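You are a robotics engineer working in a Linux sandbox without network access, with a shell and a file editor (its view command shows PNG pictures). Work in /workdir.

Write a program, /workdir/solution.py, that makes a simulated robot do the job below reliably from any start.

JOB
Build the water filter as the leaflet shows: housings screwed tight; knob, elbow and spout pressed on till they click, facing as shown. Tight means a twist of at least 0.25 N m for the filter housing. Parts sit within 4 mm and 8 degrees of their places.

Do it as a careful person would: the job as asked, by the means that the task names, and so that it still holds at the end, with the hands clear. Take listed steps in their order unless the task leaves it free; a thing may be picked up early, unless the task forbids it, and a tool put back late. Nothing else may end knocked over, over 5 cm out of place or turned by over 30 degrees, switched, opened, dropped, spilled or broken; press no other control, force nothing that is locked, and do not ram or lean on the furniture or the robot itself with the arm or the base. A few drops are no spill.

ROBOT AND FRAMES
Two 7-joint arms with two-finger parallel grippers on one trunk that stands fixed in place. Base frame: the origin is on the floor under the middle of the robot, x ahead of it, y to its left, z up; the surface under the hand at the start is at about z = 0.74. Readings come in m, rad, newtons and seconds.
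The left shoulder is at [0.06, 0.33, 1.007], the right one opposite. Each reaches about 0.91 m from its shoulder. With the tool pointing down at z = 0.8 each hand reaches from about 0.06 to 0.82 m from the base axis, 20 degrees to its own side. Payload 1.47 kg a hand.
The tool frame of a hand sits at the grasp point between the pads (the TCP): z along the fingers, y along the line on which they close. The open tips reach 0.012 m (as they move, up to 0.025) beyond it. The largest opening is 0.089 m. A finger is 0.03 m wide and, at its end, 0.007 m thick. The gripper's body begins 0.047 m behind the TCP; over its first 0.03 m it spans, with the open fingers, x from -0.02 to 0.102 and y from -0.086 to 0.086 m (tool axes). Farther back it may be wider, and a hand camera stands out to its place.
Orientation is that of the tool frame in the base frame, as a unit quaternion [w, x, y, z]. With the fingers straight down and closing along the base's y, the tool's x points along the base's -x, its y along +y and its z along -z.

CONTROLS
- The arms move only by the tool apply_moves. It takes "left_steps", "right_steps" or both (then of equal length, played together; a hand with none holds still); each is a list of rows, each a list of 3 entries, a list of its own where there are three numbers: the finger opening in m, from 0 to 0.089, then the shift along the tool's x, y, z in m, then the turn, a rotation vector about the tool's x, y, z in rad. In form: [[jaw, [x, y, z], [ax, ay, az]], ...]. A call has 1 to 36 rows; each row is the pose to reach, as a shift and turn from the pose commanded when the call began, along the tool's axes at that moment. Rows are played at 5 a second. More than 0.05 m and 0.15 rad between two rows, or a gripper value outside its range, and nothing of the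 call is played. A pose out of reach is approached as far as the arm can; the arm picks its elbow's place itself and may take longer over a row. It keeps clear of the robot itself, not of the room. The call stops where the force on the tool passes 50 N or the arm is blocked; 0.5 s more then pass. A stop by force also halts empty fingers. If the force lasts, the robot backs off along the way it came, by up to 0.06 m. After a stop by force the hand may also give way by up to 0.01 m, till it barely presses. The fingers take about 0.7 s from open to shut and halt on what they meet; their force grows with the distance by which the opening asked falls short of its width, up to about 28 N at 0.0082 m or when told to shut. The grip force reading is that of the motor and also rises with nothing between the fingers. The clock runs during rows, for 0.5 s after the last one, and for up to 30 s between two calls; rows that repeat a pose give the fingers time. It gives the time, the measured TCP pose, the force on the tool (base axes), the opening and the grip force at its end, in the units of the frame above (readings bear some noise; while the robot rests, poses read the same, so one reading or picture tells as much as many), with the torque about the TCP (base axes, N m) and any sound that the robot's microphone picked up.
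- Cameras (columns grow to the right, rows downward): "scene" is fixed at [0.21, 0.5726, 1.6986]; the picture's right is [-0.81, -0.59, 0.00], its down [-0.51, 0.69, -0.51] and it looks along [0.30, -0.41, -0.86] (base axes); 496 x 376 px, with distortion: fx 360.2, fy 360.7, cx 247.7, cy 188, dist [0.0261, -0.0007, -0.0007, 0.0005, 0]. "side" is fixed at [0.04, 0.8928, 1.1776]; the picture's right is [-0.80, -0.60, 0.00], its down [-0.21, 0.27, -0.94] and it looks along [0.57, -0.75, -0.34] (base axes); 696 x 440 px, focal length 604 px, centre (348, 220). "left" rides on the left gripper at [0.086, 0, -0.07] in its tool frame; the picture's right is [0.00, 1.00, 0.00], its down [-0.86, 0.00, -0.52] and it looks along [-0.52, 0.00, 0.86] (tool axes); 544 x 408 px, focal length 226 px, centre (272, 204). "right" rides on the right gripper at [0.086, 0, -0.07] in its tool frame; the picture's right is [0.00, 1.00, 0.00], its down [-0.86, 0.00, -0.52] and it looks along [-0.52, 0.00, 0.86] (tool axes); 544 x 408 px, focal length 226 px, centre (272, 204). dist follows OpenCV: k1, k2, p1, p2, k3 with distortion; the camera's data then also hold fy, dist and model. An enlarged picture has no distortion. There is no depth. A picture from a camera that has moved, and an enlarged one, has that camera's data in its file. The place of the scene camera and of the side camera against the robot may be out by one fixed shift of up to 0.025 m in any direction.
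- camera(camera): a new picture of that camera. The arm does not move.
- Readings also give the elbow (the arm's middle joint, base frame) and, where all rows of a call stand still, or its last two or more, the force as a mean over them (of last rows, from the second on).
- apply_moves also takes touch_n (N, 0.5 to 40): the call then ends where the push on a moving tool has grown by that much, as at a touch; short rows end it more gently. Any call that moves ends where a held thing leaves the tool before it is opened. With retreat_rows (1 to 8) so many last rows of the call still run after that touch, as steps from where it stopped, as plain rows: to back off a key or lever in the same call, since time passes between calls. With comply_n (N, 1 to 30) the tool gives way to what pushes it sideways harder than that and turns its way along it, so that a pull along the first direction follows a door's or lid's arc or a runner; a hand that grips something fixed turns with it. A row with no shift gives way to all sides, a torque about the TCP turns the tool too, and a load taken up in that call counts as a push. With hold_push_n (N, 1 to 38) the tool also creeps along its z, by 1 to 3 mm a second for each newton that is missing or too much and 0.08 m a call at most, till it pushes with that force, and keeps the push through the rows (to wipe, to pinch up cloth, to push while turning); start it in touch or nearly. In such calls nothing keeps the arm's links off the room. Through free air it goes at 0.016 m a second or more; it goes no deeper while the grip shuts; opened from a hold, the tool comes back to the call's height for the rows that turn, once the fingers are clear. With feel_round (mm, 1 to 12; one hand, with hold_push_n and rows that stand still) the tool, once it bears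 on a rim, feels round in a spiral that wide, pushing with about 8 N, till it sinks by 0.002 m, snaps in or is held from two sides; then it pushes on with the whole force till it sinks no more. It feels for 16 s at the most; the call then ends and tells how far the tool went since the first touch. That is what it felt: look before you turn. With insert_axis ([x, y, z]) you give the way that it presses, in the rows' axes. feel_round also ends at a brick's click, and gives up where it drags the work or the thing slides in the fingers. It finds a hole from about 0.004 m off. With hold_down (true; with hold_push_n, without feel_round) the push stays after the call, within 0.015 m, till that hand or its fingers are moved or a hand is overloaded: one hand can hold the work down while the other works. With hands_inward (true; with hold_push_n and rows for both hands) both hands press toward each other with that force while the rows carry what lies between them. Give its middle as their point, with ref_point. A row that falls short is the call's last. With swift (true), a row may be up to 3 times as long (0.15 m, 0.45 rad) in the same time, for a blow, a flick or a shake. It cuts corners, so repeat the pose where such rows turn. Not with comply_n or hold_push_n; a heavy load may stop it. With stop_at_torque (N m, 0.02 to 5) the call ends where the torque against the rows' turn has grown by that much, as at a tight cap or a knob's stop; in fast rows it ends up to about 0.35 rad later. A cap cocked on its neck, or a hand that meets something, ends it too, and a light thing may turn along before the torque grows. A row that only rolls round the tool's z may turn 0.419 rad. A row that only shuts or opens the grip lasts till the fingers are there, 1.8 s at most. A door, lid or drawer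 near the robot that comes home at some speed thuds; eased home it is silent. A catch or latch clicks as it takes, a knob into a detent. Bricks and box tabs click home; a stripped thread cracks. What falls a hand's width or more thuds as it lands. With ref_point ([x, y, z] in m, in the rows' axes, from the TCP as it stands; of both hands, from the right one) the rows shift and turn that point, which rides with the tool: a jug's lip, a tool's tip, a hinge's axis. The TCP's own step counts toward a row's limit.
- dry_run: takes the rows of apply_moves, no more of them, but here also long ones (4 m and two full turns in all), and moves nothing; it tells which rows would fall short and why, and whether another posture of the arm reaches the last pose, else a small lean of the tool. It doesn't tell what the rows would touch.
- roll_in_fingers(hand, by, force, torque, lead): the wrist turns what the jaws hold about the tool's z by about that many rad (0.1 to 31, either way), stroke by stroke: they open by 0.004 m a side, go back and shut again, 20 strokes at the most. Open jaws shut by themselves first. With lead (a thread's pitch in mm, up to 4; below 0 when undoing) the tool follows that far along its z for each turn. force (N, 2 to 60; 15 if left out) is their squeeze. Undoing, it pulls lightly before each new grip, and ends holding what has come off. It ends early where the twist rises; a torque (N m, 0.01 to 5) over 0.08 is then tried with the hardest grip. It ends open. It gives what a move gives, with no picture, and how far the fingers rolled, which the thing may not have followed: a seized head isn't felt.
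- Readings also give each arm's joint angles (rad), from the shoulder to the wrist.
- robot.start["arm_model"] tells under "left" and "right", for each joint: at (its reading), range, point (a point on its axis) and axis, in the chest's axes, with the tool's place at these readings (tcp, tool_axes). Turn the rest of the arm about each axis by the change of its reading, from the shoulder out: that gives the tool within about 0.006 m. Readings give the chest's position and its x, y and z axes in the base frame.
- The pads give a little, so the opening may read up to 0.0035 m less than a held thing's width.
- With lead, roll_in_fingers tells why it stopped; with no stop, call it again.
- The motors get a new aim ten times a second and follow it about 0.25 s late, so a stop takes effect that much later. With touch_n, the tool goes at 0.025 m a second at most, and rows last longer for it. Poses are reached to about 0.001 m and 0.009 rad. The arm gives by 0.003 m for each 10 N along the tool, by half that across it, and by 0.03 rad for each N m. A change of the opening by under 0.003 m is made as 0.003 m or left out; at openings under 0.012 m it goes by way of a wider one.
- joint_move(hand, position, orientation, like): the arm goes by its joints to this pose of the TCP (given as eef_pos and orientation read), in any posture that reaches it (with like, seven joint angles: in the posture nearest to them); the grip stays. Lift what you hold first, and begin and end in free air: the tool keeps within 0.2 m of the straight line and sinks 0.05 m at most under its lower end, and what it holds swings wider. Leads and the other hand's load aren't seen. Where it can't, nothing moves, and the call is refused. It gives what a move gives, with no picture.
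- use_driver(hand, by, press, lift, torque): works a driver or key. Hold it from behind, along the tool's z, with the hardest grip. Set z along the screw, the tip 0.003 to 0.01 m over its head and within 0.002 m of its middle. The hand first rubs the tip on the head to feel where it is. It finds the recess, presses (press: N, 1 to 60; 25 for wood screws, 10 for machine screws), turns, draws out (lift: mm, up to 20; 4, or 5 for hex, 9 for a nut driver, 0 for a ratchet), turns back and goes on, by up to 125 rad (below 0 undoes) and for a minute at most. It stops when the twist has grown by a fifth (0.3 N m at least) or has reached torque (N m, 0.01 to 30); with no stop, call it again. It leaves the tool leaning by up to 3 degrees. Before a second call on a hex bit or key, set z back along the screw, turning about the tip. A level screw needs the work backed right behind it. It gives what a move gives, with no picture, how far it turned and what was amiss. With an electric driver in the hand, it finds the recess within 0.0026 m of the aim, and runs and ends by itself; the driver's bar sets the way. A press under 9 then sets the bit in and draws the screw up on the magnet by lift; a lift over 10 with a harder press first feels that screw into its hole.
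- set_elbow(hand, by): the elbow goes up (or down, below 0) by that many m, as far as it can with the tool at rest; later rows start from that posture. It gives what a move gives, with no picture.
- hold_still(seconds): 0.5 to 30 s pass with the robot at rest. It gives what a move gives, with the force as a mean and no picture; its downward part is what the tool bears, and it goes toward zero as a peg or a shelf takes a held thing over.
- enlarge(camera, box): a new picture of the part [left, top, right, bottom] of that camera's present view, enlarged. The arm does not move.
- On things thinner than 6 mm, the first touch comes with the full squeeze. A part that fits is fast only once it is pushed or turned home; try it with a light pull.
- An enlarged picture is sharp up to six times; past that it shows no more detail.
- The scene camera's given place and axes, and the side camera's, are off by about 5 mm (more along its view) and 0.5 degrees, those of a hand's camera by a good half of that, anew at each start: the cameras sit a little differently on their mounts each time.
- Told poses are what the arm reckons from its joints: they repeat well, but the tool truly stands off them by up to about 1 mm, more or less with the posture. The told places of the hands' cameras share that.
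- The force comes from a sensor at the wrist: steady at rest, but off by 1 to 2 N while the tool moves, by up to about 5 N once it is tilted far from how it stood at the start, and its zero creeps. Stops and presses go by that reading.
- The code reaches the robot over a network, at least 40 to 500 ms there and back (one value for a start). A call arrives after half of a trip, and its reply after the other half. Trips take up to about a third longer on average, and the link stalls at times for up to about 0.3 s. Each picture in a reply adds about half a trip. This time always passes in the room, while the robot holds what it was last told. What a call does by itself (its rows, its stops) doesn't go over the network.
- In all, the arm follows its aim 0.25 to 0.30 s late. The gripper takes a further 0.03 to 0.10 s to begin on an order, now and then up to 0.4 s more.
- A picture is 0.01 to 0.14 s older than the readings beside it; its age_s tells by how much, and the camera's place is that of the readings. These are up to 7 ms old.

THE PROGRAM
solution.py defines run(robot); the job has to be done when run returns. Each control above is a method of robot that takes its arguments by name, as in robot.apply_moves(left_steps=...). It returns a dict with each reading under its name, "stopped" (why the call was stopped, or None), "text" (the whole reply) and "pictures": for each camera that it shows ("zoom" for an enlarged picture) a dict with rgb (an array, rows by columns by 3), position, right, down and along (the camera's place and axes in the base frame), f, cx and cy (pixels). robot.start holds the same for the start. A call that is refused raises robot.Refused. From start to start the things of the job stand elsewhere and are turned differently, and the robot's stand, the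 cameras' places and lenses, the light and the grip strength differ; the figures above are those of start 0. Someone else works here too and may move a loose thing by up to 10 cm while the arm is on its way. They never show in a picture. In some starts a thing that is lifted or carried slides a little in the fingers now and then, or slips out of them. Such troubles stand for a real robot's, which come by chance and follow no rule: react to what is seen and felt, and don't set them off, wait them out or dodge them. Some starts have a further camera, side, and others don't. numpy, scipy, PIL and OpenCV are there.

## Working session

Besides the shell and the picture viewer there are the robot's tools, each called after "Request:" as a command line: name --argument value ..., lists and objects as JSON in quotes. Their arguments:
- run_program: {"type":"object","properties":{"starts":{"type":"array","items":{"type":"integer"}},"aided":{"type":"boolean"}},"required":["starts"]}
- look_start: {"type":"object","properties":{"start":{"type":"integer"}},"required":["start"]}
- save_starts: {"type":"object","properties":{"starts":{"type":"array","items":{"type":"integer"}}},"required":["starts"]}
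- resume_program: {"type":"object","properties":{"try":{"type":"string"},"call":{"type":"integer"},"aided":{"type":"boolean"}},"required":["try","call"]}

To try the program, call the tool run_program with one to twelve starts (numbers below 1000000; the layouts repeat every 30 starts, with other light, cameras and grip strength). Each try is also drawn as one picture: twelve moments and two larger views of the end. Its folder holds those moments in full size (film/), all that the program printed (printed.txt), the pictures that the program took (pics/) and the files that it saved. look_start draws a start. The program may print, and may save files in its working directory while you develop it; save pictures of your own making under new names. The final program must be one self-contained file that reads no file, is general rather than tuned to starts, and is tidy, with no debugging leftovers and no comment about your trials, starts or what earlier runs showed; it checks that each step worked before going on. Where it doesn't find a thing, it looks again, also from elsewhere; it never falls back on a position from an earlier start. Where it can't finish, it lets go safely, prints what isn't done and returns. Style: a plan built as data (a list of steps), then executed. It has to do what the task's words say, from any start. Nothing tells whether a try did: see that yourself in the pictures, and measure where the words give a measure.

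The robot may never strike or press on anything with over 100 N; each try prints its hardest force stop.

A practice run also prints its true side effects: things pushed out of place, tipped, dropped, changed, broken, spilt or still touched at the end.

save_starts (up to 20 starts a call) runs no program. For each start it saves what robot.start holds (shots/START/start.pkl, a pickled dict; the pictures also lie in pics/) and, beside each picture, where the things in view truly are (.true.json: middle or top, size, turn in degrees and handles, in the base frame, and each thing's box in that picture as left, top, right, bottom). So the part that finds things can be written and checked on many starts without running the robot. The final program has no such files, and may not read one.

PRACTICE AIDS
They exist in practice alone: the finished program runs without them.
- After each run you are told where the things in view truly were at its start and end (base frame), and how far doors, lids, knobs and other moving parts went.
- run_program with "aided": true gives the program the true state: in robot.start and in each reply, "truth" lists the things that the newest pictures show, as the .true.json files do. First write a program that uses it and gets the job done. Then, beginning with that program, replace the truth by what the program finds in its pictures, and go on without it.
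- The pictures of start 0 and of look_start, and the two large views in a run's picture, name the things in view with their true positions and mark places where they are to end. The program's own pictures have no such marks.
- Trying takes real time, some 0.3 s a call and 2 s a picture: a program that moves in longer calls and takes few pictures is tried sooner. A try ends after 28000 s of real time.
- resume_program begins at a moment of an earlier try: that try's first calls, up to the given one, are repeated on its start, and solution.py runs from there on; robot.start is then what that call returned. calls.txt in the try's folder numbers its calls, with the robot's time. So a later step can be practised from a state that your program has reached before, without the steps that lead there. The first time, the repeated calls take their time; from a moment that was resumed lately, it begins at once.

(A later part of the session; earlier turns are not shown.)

```bash
cd /workdir; cat src/80_steps.py; cat /tmp/o2; ls tools
```

```text
# ---------------------------------------------------------------- making the parts fast

PRESS_LIMIT = 32
TIGHT, THREAD_LEAD = 0.35, 4


def on_neck(thing, seat):
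    """Whether a ring or a housing is on the neck of its seat, be it not yet down."""
    off = thing.middle - carry(seat, thing.kind.centre)
    return np.hypot(*off[:2]) < 8 * MM and off[2] < 15 * MM


def lay_in(worker, move, seat):
    worker.let_go(move.hand, seat)


def best_ring_pose(views, screens, seat):
    """Fit a ring that lies at the foot of its neck, or has caught on the rim with one side up."""
    def tried(T, spread):
        T, support = fit(RING, T, views, spread, (3, 2, 1.2, 0.7), screens)
        return T, support * np.sqrt(colour_fit(RING, T, views, screens))

    caught = [seat @ turn(Z, yaw) @ shift(aside * MM, 0, height * MM) @ turn(Y, tilt * DEG) @ pose(-RING.centre)
              for yaw in EVERY_YAW for tilt, aside, height in ((14, 0, 10), (22, 2, 12.5))]
    return max([tried(seat, (1.5, 1.5, 0, 0, 0, 0))] + [tried(T, (1.5, 1.5, 1, 5, 5, 0)) for T in caught],
               key=lambda one: one[1])


def ring_on_neck(worker, hand, ring, seat):
    """See how a ring lies on its neck; unless it is plainly down, it is also looked at from the side."""
    views, screens = [hand.view_of(carry(seat, RING.cloud), 0.015)], worker.scene.screens([ring])
    ring.pose, score = best_ring_pose(views, screens, seat)
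    if score < 0.7 or not ring.sits_at(seat):
        views.append(worker.look_down_on(hand, Thing(RING, seat), 0.1 * hand.sign * Y - 0.05 * X))
        ring.pose, score = best_ring_pose(views, screens, seat)
    if score < 0.55:
        worker.miss(ring, "is not on its neck")


def stroke_down(worker, ring, seat, clear):
    """Stroke a caught ring's high side outward and down, with the fingertips clear (m) of the neck's axis."""
    outward, room = unit(-ring.pose[:3, 2] * (1, 1, 0)), Room(worker.scene, [ring])

    def tips_at(quarter, radius, height):
        place = seat[:3, 3] + (radius + (PAD_HALF, 7 * MM)[quarter % 2]) * outward + (height + tip_reach(0)) * Z
        return tool_pose(place, heading(outward) + quarter * np.pi / 2)

    hand, quarter = min(product(worker.hands, range(4)),
                        key=lambda way: way[0].strain(tips_at(way[1], clear, 0.02)) + 0.5 * (way[1] % 2)
                        + room.crowding(tips_at(way[1], clear, 0.02), 0) + 2 * distance(way[0].pose, seat))
    hand.set_jaw(0)
    worker.travel(hand, tips_at(quarter, 0.012, 0.045))
    hand.go_exactly(tips_at(quarter, 0.012, 0.028))
    hand.go(tips_at(quarter, clear, 0.016), 0.002, touch_n=5)
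    hand.go(tips_at(quarter, clear, hand.aim[2, 3] - tip_reach(0) - seat[2, 3]), 0.0015, rest=2)
    hand.go(tips_at(quarter, clear, 0.005), 0.002, touch_n=8)
    hand.go(tips_at(quarter, clear, 0.07), 0.015)
    return hand


def settle_ring(worker, hand, ring, seat):
    for clear in (24.5, 25.5, 24, 26):
        ring_on_neck(worker, hand, ring, seat)
        if ring.sits_at(seat):
            return
        hand = stroke_down(worker, ring, seat, clear * MM)
    raise Trouble("the sealing ring stays caught on the rim")


def press(hand, give):
    """Push straight down, harder and harder, till it clicks or the tool has sunk by give (m).

    The tool yields to sideways forces, which would cock the part.
    """
    top = hand.pose[2, 3]
    while not hand.clicked and hand.push()[2] < PRESS_LIMIT and top - hand.pose[2, 3] < give:
        if top - hand.aim[2, 3] > give + 0.015 or hand.give_way(1.2 * MM):
            break
    hand.go(hand.pose, 0.005)
    return hand.clicked


def press_with_fingertips(worker, thing):
    """Press on a part's top; gives whether it clicked."""
    top = carry(thing.pose, (0, 0, thing.kind.height + tip_reach(0)))
    room = Room(worker.scene)
    hand, T = min(product(worker.hands, (tool_pose(top, yaw * DEG) for yaw in YAWS)),
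                  key=lambda way: way[0].strain(way[1]) + room.crowding(raised(way[1], 0.004), 0))
    hand.set_jaw(0)
    worker.travel(hand, raised(T, HOVER))
    hand.go_exactly(raised(T, 0.008))
    hand.clicked, hand.free_force = False, hand.force
    hand.go(raised(T, -0.006), 0.0015, touch_n=3)
    press(hand, 0.005)
    worker.withdraw(hand, thing)
    return hand.clicked


def click_in(worker, move, seat):
    """Press a part home in the grip; one that slides in the fingers first is pressed on its top.

    The spout, which has no such top, stays in the fingers unless it clicks.
    """
    hand, thing = move.hand, move.thing
    if not press(hand, 0.015 if thing.kind is SPOUT else 0.006) and thing.kind is SPOUT:
        raise Trouble("the spout did not click")
    worker.let_go(hand, seat)
    if not hand.clicked:
        check_seat(worker, thing, seat)
        if thing.kind is SPOUT or not press_with_fingertips(worker, thing):
            worker.miss(thing, "did not click")
    thing.fast = True


def screw_on(worker, move, seat):
    """Turn a housing down its thread till it is tight; one that binds early, or never, is turned back."""
    hand, thing, tight = move.hand, move.thing, False
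    hand.held = None
    hand.set_jaw(move.grip.loose)
    hand.go_exactly(frame((move.target.pose @ move.hold)[:3, 3], -Z, hand.pose[:3, 0]), touch_n=6)
    for _ in range(5):
        if not tight and hand.opening > move.grip.width / 2:
            rolled, tight = hand.roll(11, TIGHT, THREAD_LEAD)
            thing.screwed += rolled
    if tight and thing.screwed > 10:
        thing.pose = seat
    elif tight or thing.screwed > 50:
        hand.roll(-min(thing.screwed, 20) - 1, 2 * TIGHT, -THREAD_LEAD)
        thing.screwed = 0.0
    hand.set_jaw(move.grip.loose)
    worker.withdraw(hand, thing)
    if thing.pose is not seat:
        worker.miss(thing, "did not take its thread")
    for inside in worker.scene.things:
        inside.fast |= distance(inside.pose, raised(seat, 0.03)) < 0.04 and inside.built_in or inside is thing


# ---------------------------------------------------------------- the plan

Step = namedtuple("Step", "words kind mate seat short depth fix")


def on_deck(at, height=0.0):
    return shift(at[0] * MM, at[1] * MM, (DECK + height) * MM)


STAGES = list(zip(("left", "middle", "right"), NECKS, CARTRIDGES.values()))

# seat: where the part ends, on its mate. short: how far above the seat (mm) it first comes
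# to rest in the fingers. depth: how far (mm) it has gone into or over its mate by then.
PLAN = [
    *(Step(f"ring round the {side} neck", RING, BASE, on_deck(at), 18.5, 0, lay_in)
      for side, at, _ in STAGES),
    *(Step(f"{cartridge.name} into the {side} neck", cartridge, BASE, on_deck(at), 0, 17, lay_in)
      for side, at, cartridge in STAGES),
    *(Step(f"plug into the {cartridge.name}", PLUG, cartridge, shift(z=66 * MM), 0, 8, lay_in)
      for _, _, cartridge in STAGES),
    *(Step(f"housing screwed onto the {side} neck", HOUSING, BASE, on_deck(at, 4), 11, 69, screw_on)
      for side, at, _ in STAGES),
    Step("knob pressed onto the valve", KNOB, BASE, on_deck(VALVE, 4.5), 1.3, 11, click_in),
    Step("elbow pressed into the inlet", ELBOW, BASE, on_deck(INLET, 2), 1.3, 16, click_in),
    Step("cup into its seat", CUP, BASE, on_deck(CUP_SEAT), 0, 5, lay_in),
    Step("grate onto the cup", GRATE, CUP, shift(z=15 * MM), 0, 5, lay_in),
    Step("spout pressed into the outlet", SPOUT, BASE, on_deck(OUTLET, 17), 1.3, 16, click_in),
]
TRIES, PLANS = 7, 8


def fetch(worker, step, loose, target):
    """Bring one of the loose parts to the target; gives the last move, with the part still held.

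    A part that leans on others, or has no route, is first laid aside. A housing that has begun
    to take its thread is left there, with the hand over it.
    """
    for plans_left in reversed(range(PLANS)):
        route = min((find_route(worker.hands, thing, target, worker.scene) for thing in loose), key=route_cost)
        awkward = [move.thing for move in route[:1] if move.thing.leans] if route else loose
        rescue = next(filter(None, (way_out(worker.hands, thing, worker.scene) for thing in awkward)), None)
        if rescue:
            worker.lay_aside(rescue)
            continue
        for move in route:
            if not worker.approach(move, rehearsed=plans_left > 0):
                break
            if move.thing.screwed and on_neck(move.thing, target.pose):
                return move
            worker.take(move)
            worker.put(move.hand, move.target)
            if move is route[-1]:
                return move
            worker.let_go(move.hand, move.target.pose)
        if not route:
            break
    loose[0].mirages.append(loose[0].middle)
    worker.miss(loose[0], "lies where no hand can take it")


def check_seat(worker, thing, seat):
    """A click or a tight thread shows that a part is home; the others, and how parts face, are looked at."""
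    hand = worker.hand_at(thing)
    if thing.kind is RING:
        settle_ring(worker, hand, thing, seat)
    elif not (thing.fast and thing.kind.round):
        views = [hand.view_of(thing.cloud, 0.02)] + ([worker.look_down_on(hand, thing)] if thing.kind is SPOUT else [])
        seen = worker.sight(thing, views, 5) > SEEN
        if thing.fast:
            thing.pose = pose(seat[:3, 3], thing.pose[:3, :3])
            if not thing.sits_at(seat):
                raise Trouble(f"the {thing.kind.name} faces the wrong way")
        elif not (seen and thing.sits_at(seat)):
            worker.miss(thing, "does not sit in its place")


def build_in(worker, step):
    """Fetch a part, fit it and check that it sits in its place; gives the part."""
    worker.recover()
    if step.mate is BASE:
        worker.sight_base()
    scene = worker.scene
    mate = scene.every(step.mate)[0]
    seat = mate.pose @ step.seat
    if all(thing.built_in for thing in scene.every(step.kind)):
        worker.review(seat[:3, 3], [Thing(step.kind, seat)])
    loose = [thing for thing in scene.every(step.kind) if not thing.built_in]
    thing = min(loose, key=lambda thing: distance(thing.pose, seat))
    loose = [thing] if distance(thing.pose, seat) < 0.03 else loose
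    if (step.kind is RING and on_neck(thing, seat)) or (thing.sits_at(seat) and (thing.fast or step.fix is lay_in)):
        worker.look_down_on(worker.hand_at(thing), thing)
    else:
        move = fetch(worker, step, loose, Target(raised(seat, step.short * MM), mate, step.short * MM,
                                                 step.depth * MM, step.fix is screw_on))
        thing, seat = move.thing, raised(move.target.pose, -step.short * MM)
        step.fix(worker, move, seat)
    check_seat(worker, thing, seat)
    thing.built_in = True
    return thing


def attempt(words, action, *arguments):
    """Do something that may fail; gives its result, or says why it failed and gives None."""
    try:
        return action(*arguments) or True
    except Exception as trouble:
        print(f"{words}: {trouble}")
        return None


def run(robot):
    worker, parts = Worker(robot), {}
    tries = dict.fromkeys((step.words for step in PLAN), TRIES)

    def undone():
        return [step for step in PLAN if not (parts.get(step.words) and parts[step.words].built_in)]

    if any(attempt("survey", worker.survey) for _ in range(3)):
        while undone() and tries[undone()[0].words]:
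            step = undone()[0]
            tries[step.words] -= 1
            parts[step.words] = attempt(step.words, build_in, worker, step)
            if not undone():
                attempt("last look", worker.review, parts[step.words].middle)
    attempt("letting go", worker.free_hands)
    for hand in worker.hands:
        attempt("hands clear", worker.park, hand)
    print(f"Not done from this step on: {undone()[0].words}." if undone() else "The water filter is built.")
build.sh
cal_left.pkl
cal_right.pkl
ctx.sh
drops.py
evalheld.py
evalheld2.py
evalport.py
evalreview.py
evalring.py
evalscene.py
fk.py
heldstats.py
hover.py
lib.py
meas.py
meas2.py
meas3.py
meas4.py
meas_base.py
mont.py
ortho0.py
plantest.py
raw.py
show.py
slides.py
spoutcases.py
stats.py
stray.py
sub.py
top.py
why.py
```

```bash
cd /workdir; grep -v '^  \.' runs/028_start203/log.txt | head -60; cat tools/evalscene.py; cat /tmp/o2
```

```text
[1 4s]   . r [ 0.3324 -0.5166  1.0392] w88.8 F [0.  0.1 0. ] J3 -0.8 J7 -1.3 E1.24 
[2 6s]   . r [ 0.3334 -0.5166  1.0397] w88.8 F [0.  0.1 0. ] J3 0.0 J7 -1.9 E1.29 
[3 8s]   . l [0.4702 0.0734 1.0605] w88.8 F [-0.2 -0.1  0. ] J3 -0.5 J7 -1.9 E1.30 
[5 11s]   . l [0.6442 0.2199 1.0513] w88.8 F [ 0.2 -0.6 -0.2] J3 -0.6 J7 -2.0 E1.22 
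[7 14s]   . l [0.4464 0.3729 1.0561] w88.8 F [-0.1 -0.1 -0.4] J3 -0.7 J7 -1.9 E1.28 
[9 17s]   . l [0.6546 0.5158 1.0531] w88.8 F [-0.2  0.1 -0.5] J3 -0.8 J7 -2.0 E1.21 
[11 20s]   . l [0.3337 0.5167 1.0398] w88.8 F [0.1 0.  0.4] J3 -0.7 J7 -1.4 E1.26 
[12 22s]   . l [0.3338 0.5166 1.0393] w88.8 F [-0.2  0.   0.3] J3 0.0 J7 -1.9 E1.29 
[13 24s]   . l [0.4765 0.5699 1.0519] w88.8 F [0.2 0.3 0.1] J3 -0.1 J7 -2.0 E1.30 
[15 27s]   . l [0.3327 0.5164 1.0398] w88.8 F [-0.3 -0.2  0. ] J3 -0.0 J7 -1.8 E1.29 
[16 30s]   . r [ 0.4689 -0.0732  1.0604] w88.8 F [ 0.1 -0.1  0.2] J3 0.4 J7 -1.9 E1.30 
[18 33s]   . r [ 0.6438 -0.2205  1.0514] w88.8 F [ 0.1 -0.5 -0.1] J3 0.3 J7 -1.8 E1.23 
[20 36s]   . r [ 0.4454 -0.3729  1.0563] w88.8 F [0.5 0.4 0.2] J3 0.1 J7 -2.2 E1.30 
[22 39s]   . r [ 0.6536 -0.5154  1.0533] w88.8 F [0.5 0.  0.2] J3 0.1 J7 -1.8 E1.22 
[24 41s]   . r [ 0.4765 -0.57    1.0513] w88.8 F [ 0.6  0.  -0.4] J3 -0.0 J7 -2.0 E1.30 
[25 41s] claim base 0.48 [0.564 0.101 0.764] z1.0 LEFT []
[26 52s]   . r [0.5499 0.0912 0.9572] w55.9 F [0.1 0.  0.2] J3 0.6 J7 -2.2 E1.21 
[27 53s]   . r [0.55   0.0912 0.9572] w55.9 F [0.2 0.  0.1] J3 0.6 J7 -2.2 E1.21 
[29 57s]   . r [0.5409 0.0336 0.9277] w55.9 F [ 0.2 -0.1  0.2] J3 0.6 J7 -1.1 E1.27 
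[30 58s]   . r [0.5407 0.034  0.9277] w55.9 F [ 0.1 -0.1  0. ] J3 0.6 J7 -1.1 E1.27 
[32 62s]   . r [0.474  0.0788 0.9445] w55.9 F [ 0.2 -0.2  0.1] J3 -0.0 J7 2.0 E1.29 
[33 63s]   . r [0.4739 0.0787 0.9445] w55.9 F [ 0.3 -0.1  0. ] J3 -0.0 J7 2.0 E1.29 
[35 67s]   . r [ 0.4461 -0.3472  0.9428] w55.9 F [0.5 0.2 0. ] J3 -0.6 J7 0.4 E1.27 
[36 67s] calibrated right [0.5895 0.1347 0.74  ] [-1.1 -3.8  2.4] [-1.  -4.4  2.4]
[37 71s]   . r [ 0.3317 -0.5169  1.0391] w55.9 F [ 0.3  0.1 -0.3] J3 -0.8 J7 -1.2 E1.20 
[38 74s]   . r [ 0.3333 -0.5167  1.0386] w55.9 F [ 0.2  0.2 -0.2] J3 0.0 J7 -1.9 E1.29 
[39 78s]   . l [0.5683 0.1391 0.9486] w55.9 F [ 0.  -0.1  0. ] J3 0.4 J7 -2.4 E1.27 
[40 79s]   . l [0.5682 0.1389 0.9485] w55.9 F [-0.1  0.   0.1] J3 0.4 J7 -2.4 E1.27 
[42 84s]   . l [0.5259 0.1891 0.9296] w55.9 F [-0.2  0.   0.1] J3 0.3 J7 -1.3 E1.30 
[43 85s]   . l [0.5261 0.189  0.9296] w55.9 F [-0.2 -0.1  0.2] J3 0.3 J7 -1.3 E1.30 
[45 89s]   . l [0.4858 0.1414 0.9516] w55.9 F [-0.2  1.   0.5] J3 0.9 J7 1.2 E1.29 
[46 90s]   . l [0.4858 0.1414 0.9515] w55.9 F [-0.3  0.5  0.3] J3 0.9 J7 1.2 E1.29 
[48 95s]   . l [0.3322 0.517  1.0401] w55.9 F [-0.2  0.4  0.4] J3 -0.4 J7 -1.6 E1.28 
[49 96s]   . l [0.3332 0.5172 1.0396] w55.9 F [-0.3  0.4  0.3] J3 0.0 J7 -1.9 E1.29 
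[50 100s]   . l [0.4471 0.3472 0.9428] w55.9 F [-0.2  0.5  0.6] J3 0.6 J7 -0.4 E1.27 
[51 100s] calibrated left [0.5895 0.1339 0.74  ] [-2.  -0.9 -0.8] [-0.7  2.7 -1.6]
[51 100s] claim sealing r 0.91 [0.737 0.046 0.762] z1.0 | sealing r 0.89 [ 0.74  -0.039  0.762] z1.0 | sealing r 0.88 [0.734 0.131 0.762] z1.0 LEFT []
[51 100s] claim leaflet 0.46 [0.873 0.101 0.87 ] z1.0 | leaflet 0.40 [0.873 0.096 0.87 ] z1.0 | leaflet 0.35 [ 0.886 -0.011  0.87 ] z1.0 | leaflet 0.33 [ 0.888 -0.026  0.87 ] z1.0 | leaflet 0.26 [ 0.889 -0.072  0.87 ] z1.0 LEFT ['leaflet']
[51 100s] claim spout 0.55 [ 0.625 -0.235  0.831] z1.0 | spout 0.30 [0.755 0.114 0.83 ] z1.0 | spout 0.28 [0.732 0.138 0.832] z1.0 LEFT []
[51 100s] claim inlet elb 0.79 [ 0.429 -0.259  0.748] z0.0 | tap knob 0.79 [ 0.765 -0.195  0.75 ] z1.0 | drip grat 0.76 [0.663 0.339 0.747] z1.0 | end plug 0.75 [0.392 0.16  0.749] z1.0 | black car 0.75 [0.375 0.512 0.777] z1.0 | end plug 0.74 [0.714 0.417 0.749] z1.0 | drip grat 0.72 [0.629 0.428 0.747] z1.0 | blue cart 0.72 [0.409 0.342 0.777] z1.0 | filter ho 0.70 [ 0.48  -0.323  0.767] z-0.0 | end plug 0.69 [0.748 0.36  0.749] z1.0 | drip cup 0.63 [0.662 0.339 0.75 ] z1.0 | filter ho 0.60 [ 0.431 -0.155  0.767] z-0.0 | filter ho 0.59 [ 0.651 -0.336  0.767] z-0.0 | white car 0.50 [0.805 0.273 0.757] z0.0 | white car 0.42 [0.817 0.237 0.757] z0.0 | drip grat 0.42 [0.814 0.242 0.747] z1.0 | tap knob 0.41 [0.58  0.218 0.782] z1.0 | tap knob 0.41 [0.377 0.509 0.75 ] z1.0 | tap knob 0.39 [0.585 0.055 0.782] z1.0 | end plug 0.39 [ 1.    -0.364  0.755] z0.0 | end plug 0.37 [ 0.957 -0.388  0.755] z0.0 | tap knob 0.37 [ 0.527 -0.319  0.754] z0.0 | end plug 0.36 [ 0.959 -0.475  0.755] z0.0 | tap knob 0.34 [0.584 0.139 0.782] z1.0 | white car 0.33 [0.826 0.292 0.757] z0.0 | tap knob 0.32 [0.65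  0.347 0.75 ] z1.0 | tap knob 0.30 [0.675 0.328 0.754] z0.0 | white car 0.30 [0.906 0.273 0.757] z0.0 | filter ho 0.29 [ 0.815 -0.042  0.767] z-0.0 | tap knob 0.28 [0.649 0.336 0.75 ] z1.0 | filter ho 0.28 [0.844 0.11  0.789] z1.0 | drip grat 0.25 [0.812 0.288 0.747] z1.0 | filter ho 0.25 [ 0.839 -0.042  0.767] z-0.0 | white car 0.25 [ 0.521 -0.04   0.789] z0.0 LEFT []
[52 131s]   . l [0.4502 0.1438 0.9696] w88.8 F [-0.4  0.3 -0.2] J3 0.5 J7 -2.0 E1.30 
[54 134s]   . l [0.7176 0.2311 0.975 ] w88.8 F [-0.1  0.4  0. ] J3 0.4 J7 -1.8 E1.21 
[56 137s]   . l [0.4476 0.4707 0.9769] w88.8 F [-0.3  0.2 -0.2] J3 0.2 J7 -1.9 E1.30 
[58 140s]   . l [0.6721 0.4529 0.9779] w88.8 F [0.  0.2 0.4] J3 0.3 J7 -2.2 E1.26 
[59 140s] claim leaflet 0.69 [0.886 0.095 0.87 ] z1.0 | leaflet 0.39 [0.887 0.17  0.87 ] z1.0 | leaflet 0.27 [0.887 0.221 0.87 ] z1.0 | leaflet 0.27 [0.887 0.2   0.87 ] z1.0 LEFT []
[59 140s] SCENE [('base', [0.564, 0.1, 0.764]), ('sealing ', [0.737, 0.046, 0.762]), ('sealing ', [0.74, -0.039, 0.762]), ('sealing ', [0.734, 0.131, 0.762]), ('spout', [0.625, -0.235, 0.831]), ('ring rac', [0.737, 0.046, 0.75]), ('spout st', [0.658, -0.19, 0.754]), ('inlet el', [0.429, -0.259, 0.748]), ('tap knob', [0.765, -0.195, 0.75]), ('end plug', [0.392, 0.16, 0.749]), ('black ca', [0.375, 0.512, 0.777]), ('end plug', [0.714, 0.417, 0.749]), ('blue car', [0.409, 0.342, 0.777]), ('filter h', [0.48, -0.323, 0.767]), ('end plug', [0.748, 0.36, 0.749]), ('drip cup', [0.662, 0.339, 0.75]), ('filter h', [0.431, -0.155, 0.767]), ('filter h', [0.651, -0.336, 0.767]), ('white ca', [0.805, 0.273, 0.757]), ('drip gra', [0.629, 0.428, 0.747]), ('leaflet', [0.886, 0.095, 0.87]), ('other th', [0.693, -0.604, 0.806]), ('other th', [0.916, -0.384, 0.77]), ('other th', [0.958, -0.558, 0.77])]
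[59 140s] DONE survey
[60 148s]   . l [0.5109 0.1032 0.9663] w88.8 F [-0.4  0.6  0.2] J3 0.7 J7 0.5 E1.30 
[61 149s]   . l [0.5109 0.1036 0.9661] w88.8 F [-0.3  0.4  0.2] J3 0.7 J7 0.5 E1.30 
[62 149s] locate v23 outline of the base  sup 0.53 col 0.00 moved [-0.2  1.   0. ] [ 0.   0.  -0.3] 
[62 149s] TAKE [0.734 0.131 0.762] sealing ring l c2.9 g0.0 w10 p0 [yaw-178 lean0>yaw-89 lean0] to [0.589 0.22  0.79 ]
[63 154s]   . l [0.7342 0.1539 0.8528] w19.6 F [-0.2  0.2  0.4] J3 0.5 J7 0.5 E1.12 
[64 155s]   . l [0.7339 0.1537 0.8526] w19.6 F [-0.5  0.2 -0.2] J3 0.5 J7 0.5 E1.12 
[65 155s] locate v24 sealing ring  sup 1.00 col 0.83 moved [1.2 0.6 0. ] [0. 0. 0.] 
[66 156s]   . l [0.7348 0.1538 0.8522] w19.6 F [-0.2  0.3  0.1] J3 0.5 J7 0.5 E1.12 
[67 160s]   . l [0.7352 0.1544 0.7864] w19.6 F [-0.2  0.3  0.3] J3 0.5 J7 0.5 E1.10 
[68 161s]   . l [0.7354 0.1544 0.7821] w19.6 F [-0.5  0.3 -0.1] J3 0.5 J7 0.5 E1.10 
[69 163s]   . l [0.7344 0.1541 0.7834] w19.6 F [-0.3  0.4 -0.2] J3 0.5 J7 0.5 E1.10 
[70 164s]   . l [0.7343 0.1541 0.7834] w10.3 F [-0.3  0.2  0. ] J3 0.5 J7 0.5 E1.10 
[71 167s]   . l [0.7345 0.1543 0.8181] w10.3 F [ 0.   0.5 -0.1] J3 0.5 J7 0.5 E1.11 
exec(open('/workdir/tools/lib.py').read())
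cal=pickle.load(open('/workdir/exp/calib.pkl','rb'))
im=[]; scenes={}
for n in map(int,sys.argv[1:]):
    H,V=load_run(survey_dir(n),n); truth=pickle.load(open(survey_dir(n)+'/truth.pkl','rb'))
    for s in H: H[s].lens_error,B,H[s].wood=cal[n,s]
    W=V[:4]+V[8:12]; S=Scene(); t=time.time(); miss=S.take_stock(W)
    line=[]
    for th in S.things:
        c=[np.array(q['centre']) for q in truth if q['name']==th.kind.name]
        if c:
            e=min(np.linalg.norm(th.middle-q) for q in c)
            if e>0.004: line.append('%s off %.0f'%(th.kind.name,e*1000))
    good={};bad={}
    for f in S.finds:
        c=[np.array(q['centre']) for q in truth if q['name']==f.kind.name]
        ok=min(np.linalg.norm(carry(f.pose,f.kind.centre)-q) for q in c)<0.012
        if not ok and f.score>0.5: line.append((f.kind.name,carry(f.pose,f.kind.centre).round(3).tolist(),round(f.pose[2,2],1)))
        (good if ok else bad).setdefault(f.kind.name[:9],[]).append(round(float(f.score),2))
    print(n,round(time.time()-t),'s miss',miss,line,' | '.join('%s %s/%s'%(k,','.join(map(str,good.get(k,[]))),max(bad.get(k,[0]))) for k in dict.fromkeys(list(good)+list(bad))),flush=True)
```

```bash
cd /workdir; grep -v '^  \.' runs/028_start215/log.txt | grep -n -B14 -A6 'EXC\|PRINT' | cut -c1-220 | head -120
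```

```text
103-[112 237s]   . l [0.5846 0.259  0.8125] w0.0 F [0.  0.2 0. ] J3 0.4 J7 -1.2 E1.25 
104-[113 239s]   . l [0.5843 0.2595 0.8016] w0.0 F [0.1 0.2 0.7] J3 0.4 J7 -1.2 E1.25 
105-[114 240s]   . l [0.5845 0.2586 0.8664] w0.0 F [0.  0.3 0. ] J3 0.4 J7 -1.2 E1.27 
106-[116 245s]   . l [0.5582 0.3229 0.8577] w0.0 F [0.1 0.  0. ] J3 0.6 J7 -2.5 E1.26 
107-[117 246s]   . l [0.5582 0.3226 0.8575] w0.0 F [0.2 0.  0. ] J3 0.6 J7 -2.5 E1.26 
108-[118 246s] RING v29 tilt 14 [-0.7 -1.3  8.9] 
109-[119 250s]   . l [0.5582 0.3226 0.8575] w0.0 F [ 0.  -0.2 -0.1] J3 0.6 J7 -2.5 E1.26 
110-[120 253s]   . l [0.5969 0.1943 0.841 ] w0.0 F [ 0.2  0.4 -0.2] J3 0.3 J7 -0.9 E1.25 
111-[121 254s]   . l [0.5966 0.1942 0.8242] w0.0 F [ 0.3  0.2 -0.1] J3 0.3 J7 -0.9 E1.25 
112-[122 256s]   . l [0.5968 0.1945 0.8234] w0.0 F [ 0.2  0.4 -0.1] J3 0.3 J7 -0.9 E1.24 
113-[123 259s]   . l [0.6004 0.1812 0.8123] w0.0 F [0.1 0.1 0. ] J3 0.3 J7 -0.9 E1.24 
114-[124 260s]   . l [0.6002 0.1815 0.8122] w0.0 F [ 0.2  0.2 -0.1] J3 0.3 J7 -0.9 E1.24 
115-[125 262s]   . l [0.6001 0.1811 0.8001] w0.0 F [0.1 0.1 0.1] J3 0.3 J7 -0.9 E1.23 
116-[126 264s]   . l [0.6006 0.1814 0.8656] w0.0 F [0.1 0.4 0. ] J3 0.3 J7 -0.9 E1.25 
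117:[126 264s] PRINT ring round the left neck: the sealing ring stays caught on the rim
118-[127 266s]   . l [0.5102 0.1055 0.9679] w88.8 F [0.  0.2 0. ] J3 0.3 J7 0.6 E1.30 
119-[128 267s]   . l [0.5106 0.1053 0.9671] w88.8 F [0.  0.2 0. ] J3 0.3 J7 0.6 E1.30 
120-[129 267s] locate v30 outline of the base  sup 0.62 col 0.00 moved [ 0.1 -0.8  0. ] [ 0.   0.  -0.2] 
121-[130 271s]   . l [0.5807 0.2731 0.8821] w88.8 F [-0.1  0.   0.1] J3 0.1 J7 -1.8 E1.28 
122-[131 272s]   . l [0.5807 0.2729 0.8823] w88.8 F [0.  0.  0.1] J3 0.1 J7 -1.8 E1.28 
123-[134 276s]   . l [0.5582 0.3243 0.8563] w88.8 F [ 0.  -0.2  0.1] J3 0.1 J7 -2.6 E1.27 
--
433-[397 881s]   . r [ 0.5006 -0.3115  0.812 ] w52.0 F [ 2.1 -0.8  2. ] J3 1.8 J7 2.1 E1.05 
434-[398 888s]   . r [ 0.3562 -0.0197  0.8507] w52.0 F [ 0.2 -0.4 -0.1] J3 2.6 J7 3.1 E1.11  right hand out of reach, approached as far as the arm can: row 24 (row 24: joint 6, 7 at its end (1 is at the shoulder); short 
435-[398 888s] SHORT [22.7 24.9 -0.1] [-2.14 -1.06  2.56  1.09 -2.63 -1.66  3.06]
436-[399 888s]   . r [ 0.3563 -0.0196  0.8502] w52.0 F [ 0.5 -0.6 -0.1] J3 2.6 J7 3.1 E1.11 
437-[400 888s] locate v72 filter housing HELD sup 0.67 col 0.67 moved [-0.2 -0.1  9.7] [-0.2  0.4 -0. ] 
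438-[400 888s] locate v72 filter housing HELD sup 0.56 col 0.70 moved [ 4.4  2.5 -1.6] [ 3.4 -6.  -0. ] 
439-[400 888s] locate v72 filter housing HELD sup 0.67 col 0.67 moved [5.7 3.3 6.6] [-0.1  0.1  0. ] 
440-[400 888s] held v72 filter housing True moved [0.1 0.2 0.1] [-0.3 -0.7  0.1] 
441-[401 890s]   . r [ 0.3574 -0.0182  0.8503] w52.0 F [ 0.3 -0.6  0.8] J3 2.6 J7 3.1 E1.11  right hand out of reach, approached as far as the arm can: row 1 (row 1: joint 6, 7 at its end (1 is at the shoulder); short by
442-[401 890s] SHORT [21.2 23.2  0.5] [-2.13 -1.06  2.55  1.09 -2.62 -1.65  3.06]
443-[402 891s]   . r [ 0.3592 -0.0173  0.8497] w52.0 F [ 0.8 -0.7  0.2] J3 2.5 J7 3.1 E1.11  right hand out of reach, approached as far as the arm can: row 1 (row 1: joint 6, 7 at its end (1 is at the shoulder); short by
444-[402 891s] SHORT [19.4 22.3  1.1] [-2.14 -1.07  2.55  1.07 -2.62 -1.66  3.06]
445-[403 892s]   . r [ 0.3597 -0.0155  0.8493] w52.0 F [ 0.4 -0.4  0.3] J3 2.5 J7 3.1 E1.11  right hand out of reach, approached as far as the arm can: row 1 (row 1: joint 6, 7 at its end (1 is at the shoulder); short by
446-[403 892s] SHORT [18.9 20.5  1.5] [-2.14 -1.07  2.55  1.07 -2.61 -1.65  3.06]
447:[403 892s] PRINT housing screwed onto the: the right hand cannot reach its place
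448-[404 893s]   . r [ 0.359  -0.0164  0.8569] w52.0 F [ 0.4 -0.7  0.1] J3 2.5 J7 3.1 E1.11  right hand out of reach, approached as far as the arm can: row 1 (row 1: joint 6, 7 at its end (1 is at the shoulder); short by
449-[404 893s] SHORT [ 0.7  0.9 43.1] [-2.13 -1.06  2.54  1.07 -2.61 -1.66  3.05]
450-[405 896s]   . r [ 0.3317 -0.518   1.0384] w52.0 F [0.6 0.  0.2] J3 1.5 J7 1.0 E1.29 
451-[406 899s]   . r [ 0.5781 -0.5472  1.1462] w52.0 F [ 2.3 -1.3  1.9] J3 1.0 J7 0.1 E1.29 
452-[407 900s]   . r [ 0.5832 -0.5833  1.2034] w52.0 F [ 1.8 -1.1  2.2] J3 0.8 J7 -0.2 E1.30 
453-[408 901s]   . r [ 0.5548 -0.6273  1.2411] w52.0 F [ 3.  -1.4  3.3] J3 0.7 J7 -0.5 E1.29 
--
835-[721 1741s]   . r [ 0.5742 -0.0798  1.0251] w18.4 F [ 0.3  0.2 -0.7] J3 0.4 J7 -1.5 E1.27 
836-[722 1742s]   . r [ 0.5742 -0.0799  1.0249] w18.4 F [ 0.2  0.3 -0.4] J3 0.4 J7 -1.5 E1.27 
837-[723 1742s] SIGHT spout 0.4974115360402638 [ 0.5981 -0.0282  0.7889] yaw 1.3
838-[723 1742s] DONE spout pressed into the outlet
839-[724 1746s]   . r [ 0.4938 -0.1138  0.9821] w88.8 F [0.4 0.2 0. ] J3 0.4 J7 -2.0 E1.30 
840-[726 1749s]   . r [ 0.6374 -0.0888  0.9685] w88.8 F [ 0.4  0.  -0.1] J3 0.4 J7 -1.8 E1.19 
841-[728 1750s]   . r [ 0.5805 -0.0221  0.9745] w88.8 F [ 0.3 -0.1 -0.4] J3 0.4 J7 -1.8 E1.24 
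842-[729 1750s] doubtful v113 []
843-[729 1750s] claim  LEFT []
844-[729 1750s] DONE last look
845-[729 1750s] DONE letting go
846-[729 1750s] DONE hands clear
847-[730 1755s]   . r [ 0.3322 -0.5166  1.0413] w88.8 F [1.7 0.4 0.6] J3 -0.1 J7 -1.8 E1.29 
848-[730 1755s] DONE hands clear
849:[730 1755s] PRINT The water filter is built.
```

```bash
cd /workdir; grep -v '^  \.' runs/028_start215/log.txt | sed -n '60,135p' | cut -c1-170; grep -n 'sealing' runs/028_start215/printed.txt | head
```

```text
[67 145s] held v21 sealing ring True moved [ 0.8 -0.1 -0.5] [-1.3 -1.2 -0. ] 
[68 147s]   . l [0.6032 0.2363 0.8381] w10.3 F [0.2 0.2 0.1] J3 0.5 J7 -0.4 E1.25 
[69 149s]   . l [0.6034 0.2366 0.8179] w10.3 F [0.2 0.2 0.1] J3 0.5 J7 -0.4 E1.25 
[70 151s]   . l [0.6035 0.2366 0.8134] w10.3 F [-0.1  0.3  0.8] J3 0.5 J7 -0.4 E1.24 stopped in row 6 (left hand): TOUCH; the commanded pose now lies on the row's line, a
[70 151s] LOWERED sealing ring True [ 0.1 -0.2  0. ]
[71 152s]   . l [0.6035 0.2367 0.8136] w14.5 F [0.2 0.8 0.7] J3 0.5 J7 -0.4 E1.24 
[72 155s]   . l [0.6016 0.2363 0.883 ] w14.7 F [ 0.1  0.4 -0.1] J3 0.5 J7 -0.5 E1.26 
[74 160s]   . l [0.5574 0.3235 0.8569] w14.7 F [ 0.  -0.4  0.1] J3 1.0 J7 -2.3 E1.25 
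[75 161s]   . l [0.5575 0.3233 0.8567] w14.7 F [ 0.2 -0.2 -0.1] J3 1.0 J7 -2.3 E1.25 
[76 161s] RING v23 tilt 18 [-0.5 -0.7 10.6] 
[77 166s]   . l [0.5575 0.3232 0.8567] w0.0 F [ 0.2 -0.1  0. ] J3 1.0 J7 -2.3 E1.25 
[78 169s]   . l [0.3307 0.5154 1.0395] w0.0 F [0.1 0.1 0. ] J3 0.7 J7 -2.3 E1.25 
[79 171s]   . l [0.3319 0.5155 1.0391] w0.0 F [0.2 0.3 0.1] J3 0.0 J7 -1.9 E1.29 
[80 174s]   . l [0.5969 0.1947 0.8402] w0.0 F [ 0.   0.4 -0.1] J3 0.4 J7 -0.8 E1.25 
[81 176s]   . l [0.5968 0.195  0.823 ] w0.0 F [-0.1  0.2  0. ] J3 0.4 J7 -0.8 E1.24 
[82 177s]   . l [0.5976 0.1945 0.8241] w0.0 F [0.  0.3 0.2] J3 0.4 J7 -0.8 E1.24 
[83 179s]   . l [0.5967 0.1949 0.8243] w0.0 F [-0.1  0.2  0. ] J3 0.4 J7 -0.8 E1.24 
[84 181s]   . l [0.6016 0.1831 0.8115] w0.0 F [ 0.2  0.4 -0.1] J3 0.4 J7 -0.8 E1.23 
[85 183s]   . l [0.6015 0.1833 0.8117] w0.0 F [ 0.1  0.4 -0.1] J3 0.4 J7 -0.8 E1.23 
[86 185s]   . l [0.6021 0.1833 0.8021] w0.0 F [-1.5  0.8  3.8] J3 0.4 J7 -0.8 E1.23 
[87 186s]   . l [0.602  0.1834 0.8656] w0.0 F [-0.1  0.4  0.2] J3 0.5 J7 -0.8 E1.25 
[89 191s]   . l [0.5587 0.3234 0.8566] w0.0 F [0.1 0.  0.1] J3 0.8 J7 -2.4 E1.25 
[90 192s]   . l [0.5588 0.3234 0.8566] w0.0 F [-0.1  0.1  0. ] J3 0.8 J7 -2.4 E1.25 
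[91 192s] RING v25 tilt 13 [-0.2 -1.6  8.8] 
[92 197s]   . l [0.5587 0.3234 0.8566] w0.0 F [0.  0.  0.1] J3 0.8 J7 -2.4 E1.25 
[93 200s]   . l [0.3353 0.5174 1.0397] w0.0 F [0.1 0.1 0. ] J3 0.6 J7 -2.2 E1.27 
[94 201s]   . l [0.3319 0.516  1.0391] w0.0 F [0.  0.  0.4] J3 0.0 J7 -1.9 E1.29 
[95 204s]   . l [0.5756 0.2434 0.8412] w0.0 F [0.1 0.3 0.1] J3 0.4 J7 -0.7 E1.26 
[96 206s]   . l [0.5751 0.2432 0.8247] w0.0 F [0.  0.2 0.1] J3 0.4 J7 -0.7 E1.26 
[97 208s]   . l [0.5751 0.2433 0.8237] w0.0 F [ 0.1  0.1 -0.1] J3 0.4 J7 -0.7 E1.26 
[98 210s]   . l [0.5687 0.2552 0.8114] w0.0 F [0.2 0.  0. ] J3 0.4 J7 -0.8 E1.26 
[99 212s]   . l [0.5687 0.2553 0.8115] w0.0 F [0. 0. 0.] J3 0.4 J7 -0.8 E1.26 
[100 214s]   . l [0.5691 0.2554 0.8003] w0.0 F [0.1 0.5 0.2] J3 0.4 J7 -0.7 E1.25 
[101 215s]   . l [0.5686 0.2551 0.8657] w0.0 F [0.1 0.  0.2] J3 0.4 J7 -0.8 E1.27 
[103 220s]   . l [0.5581 0.3236 0.8568] w0.0 F [ 0.  -0.1  0.1] J3 0.7 J7 -2.4 E1.26 
[104 221s]   . l [0.558  0.3234 0.8567] w0.0 F [ 0.  -0.1  0. ] J3 0.7 J7 -2.4 E1.26 
[105 221s] RING v27 tilt 15 [ 0.4 -2.4 10.3] 
[106 226s]   . l [0.5581 0.3234 0.8567] w0.0 F [ 0.1 -0.1  0. ] J3 0.7 J7 -2.4 E1.26 
[107 228s]   . l [0.5857 0.247  0.8406] w0.0 F [-0.2  0.5  0. ] J3 0.4 J7 -1.2 E1.26 
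[108 230s]   . l [0.586  0.2467 0.8235] w0.0 F [ 0.2  0.3 -0.1] J3 0.4 J7 -1.2 E1.25 
[109 232s]   . l [0.5854 0.248  0.8237] w0.0 F [ 0.2  0.3 -0.1] J3 0.4 J7 -1.2 E1.26 
[110 233s]   . l [0.5847 0.247  0.8236] w0.0 F [0.1 0.2 0. ] J3 0.4 J7 -1.2 E1.25 
[111 236s]   . l [0.5847 0.2593 0.8125] w0.0 F [-0.1  0.1  0.3] J3 0.4 J7 -1.2 E1.25 
[112 237s]   . l [0.5846 0.259  0.8125] w0.0 F [0.  0.2 0. ] J3 0.4 J7 -1.2 E1.25 
[113 239s]   . l [0.5843 0.2595 0.8016] w0.0 F [0.1 0.2 0.7] J3 0.4 J7 -1.2 E1.25 
[114 240s]   . l [0.5845 0.2586 0.8664] w0.0 F [0.  0.3 0. ] J3 0.4 J7 -1.2 E1.27 
[116 245s]   . l [0.5582 0.3229 0.8577] w0.0 F [0.1 0.  0. ] J3 0.6 J7 -2.5 E1.26 
[117 246s]   . l [0.5582 0.3226 0.8575] w0.0 F [0.2 0.  0. ] J3 0.6 J7 -2.5 E1.26 
[118 246s] RING v29 tilt 14 [-0.7 -1.3  8.9] 
[119 250s]   . l [0.5582 0.3226 0.8575] w0.0 F [ 0.  -0.2 -0.1] J3 0.6 J7 -2.5 E1.26 
[120 253s]   . l [0.5969 0.1943 0.841 ] w0.0 F [ 0.2  0.4 -0.2] J3 0.3 J7 -0.9 E1.25 
[121 254s]   . l [0.5966 0.1942 0.8242] w0.0 F [ 0.3  0.2 -0.1] J3 0.3 J7 -0.9 E1.25 
[122 256s]   . l [0.5968 0.1945 0.8234] w0.0 F [ 0.2  0.4 -0.1] J3 0.3 J7 -0.9 E1.24 
[123 259s]   . l [0.6004 0.1812 0.8123] w0.0 F [0.1 0.1 0. ] J3 0.3 J7 -0.9 E1.24 
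[124 260s]   . l [0.6002 0.1815 0.8122] w0.0 F [ 0.2  0.2 -0.1] J3 0.3 J7 -0.9 E1.24 
[125 262s]   . l [0.6001 0.1811 0.8001] w0.0 F [0.1 0.1 0.1] J3 0.3 J7 -0.9 E1.23 
[126 264s]   . l [0.6006 0.1814 0.8656] w0.0 F [0.1 0.4 0. ] J3 0.3 J7 -0.9 E1.25 
[126 264s] PRINT ring round the left neck: the sealing ring stays caught on the rim
[127 266s]   . l [0.5102 0.1055 0.9679] w88.8 F [0.  0.2 0. ] J3 0.3 J7 0.6 E1.30 
[128 267s]   . l [0.5106 0.1053 0.9671] w88.8 F [0.  0.2 0. ] J3 0.3 J7 0.6 E1.30 
[129 267s] locate v30 outline of the base  sup 0.62 col 0.00 moved [ 0.1 -0.8  0. ] [ 0.   0.  -0.2] 
[130 271s]   . l [0.5807 0.2731 0.8821] w88.8 F [-0.1  0.   0.1] J3 0.1 J7 -1.8 E1.28 
[131 272s]   . l [0.5807 0.2729 0.8823] w88.8 F [0.  0.  0.1] J3 0.1 J7 -1.8 E1.28 
[134 276s]   . l [0.5582 0.3243 0.8563] w88.8 F [ 0.  -0.2  0.1] J3 0.1 J7 -2.6 E1.27 
[135 277s]   . l [0.5583 0.3239 0.8562] w88.8 F [ 0.1 -0.2  0. ] J3 0.1 J7 -2.6 E1.27 
[136 277s] RING v33 tilt 7 [-0.8 -2.1  3.3] 
[136 277s] DONE ring round the left neck
[137 284s]   . l [0.5112 0.105  0.9679] w88.8 F [0.1 0.  0.2] J3 0.7 J7 0.5 E1.30 
[138 285s]   . l [0.5112 0.1052 0.9676] w88.8 F [0.2 0.1 0. ] J3 0.7 J7 0.5 E1.30 
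[139 285s] locate v34 outline of the base  sup 0.62 col 0.00 moved [ 0.1 -0.5  0. ] [ 0.   0.  -0.2] 
[139 285s] TAKE [0.703 0.159 0.762] sealing ring l c0.9 g0.0 w10 p0 [yaw-177 lean0>yaw60 lean0] to [0.589 0.135 0.79 ]
[140 288s]   . l [0.7027 0.1821 0.8529] w19.6 F [0.1 0.2 0.2] J3 0.5 J7 0.5 E1.17 
[141 289s]   . l [0.7024 0.1819 0.8528] w19.6 F [0.2 0.1 0.1] J3 0.5 J7 0.5 E1.17 
[142 289s] locate v35 sealing ring  sup 0.88 col 0.83 moved [ 1.4 -1.6  0. ] [0. 0. 0.] 
[143 291s]   . l [0.7042 0.1802 0.8525] w19.6 F [-0.1  0.2  0.1] J3 0.5 J7 0.5 E1.17 
[144 294s]   . l [0.7042 0.18   0.787 ] w19.6 F [0.  0.2 0.1] J3 0.5 J7 0.5 E1.14 
2:ring round the left neck: the sealing ring stays caught on the rim
```

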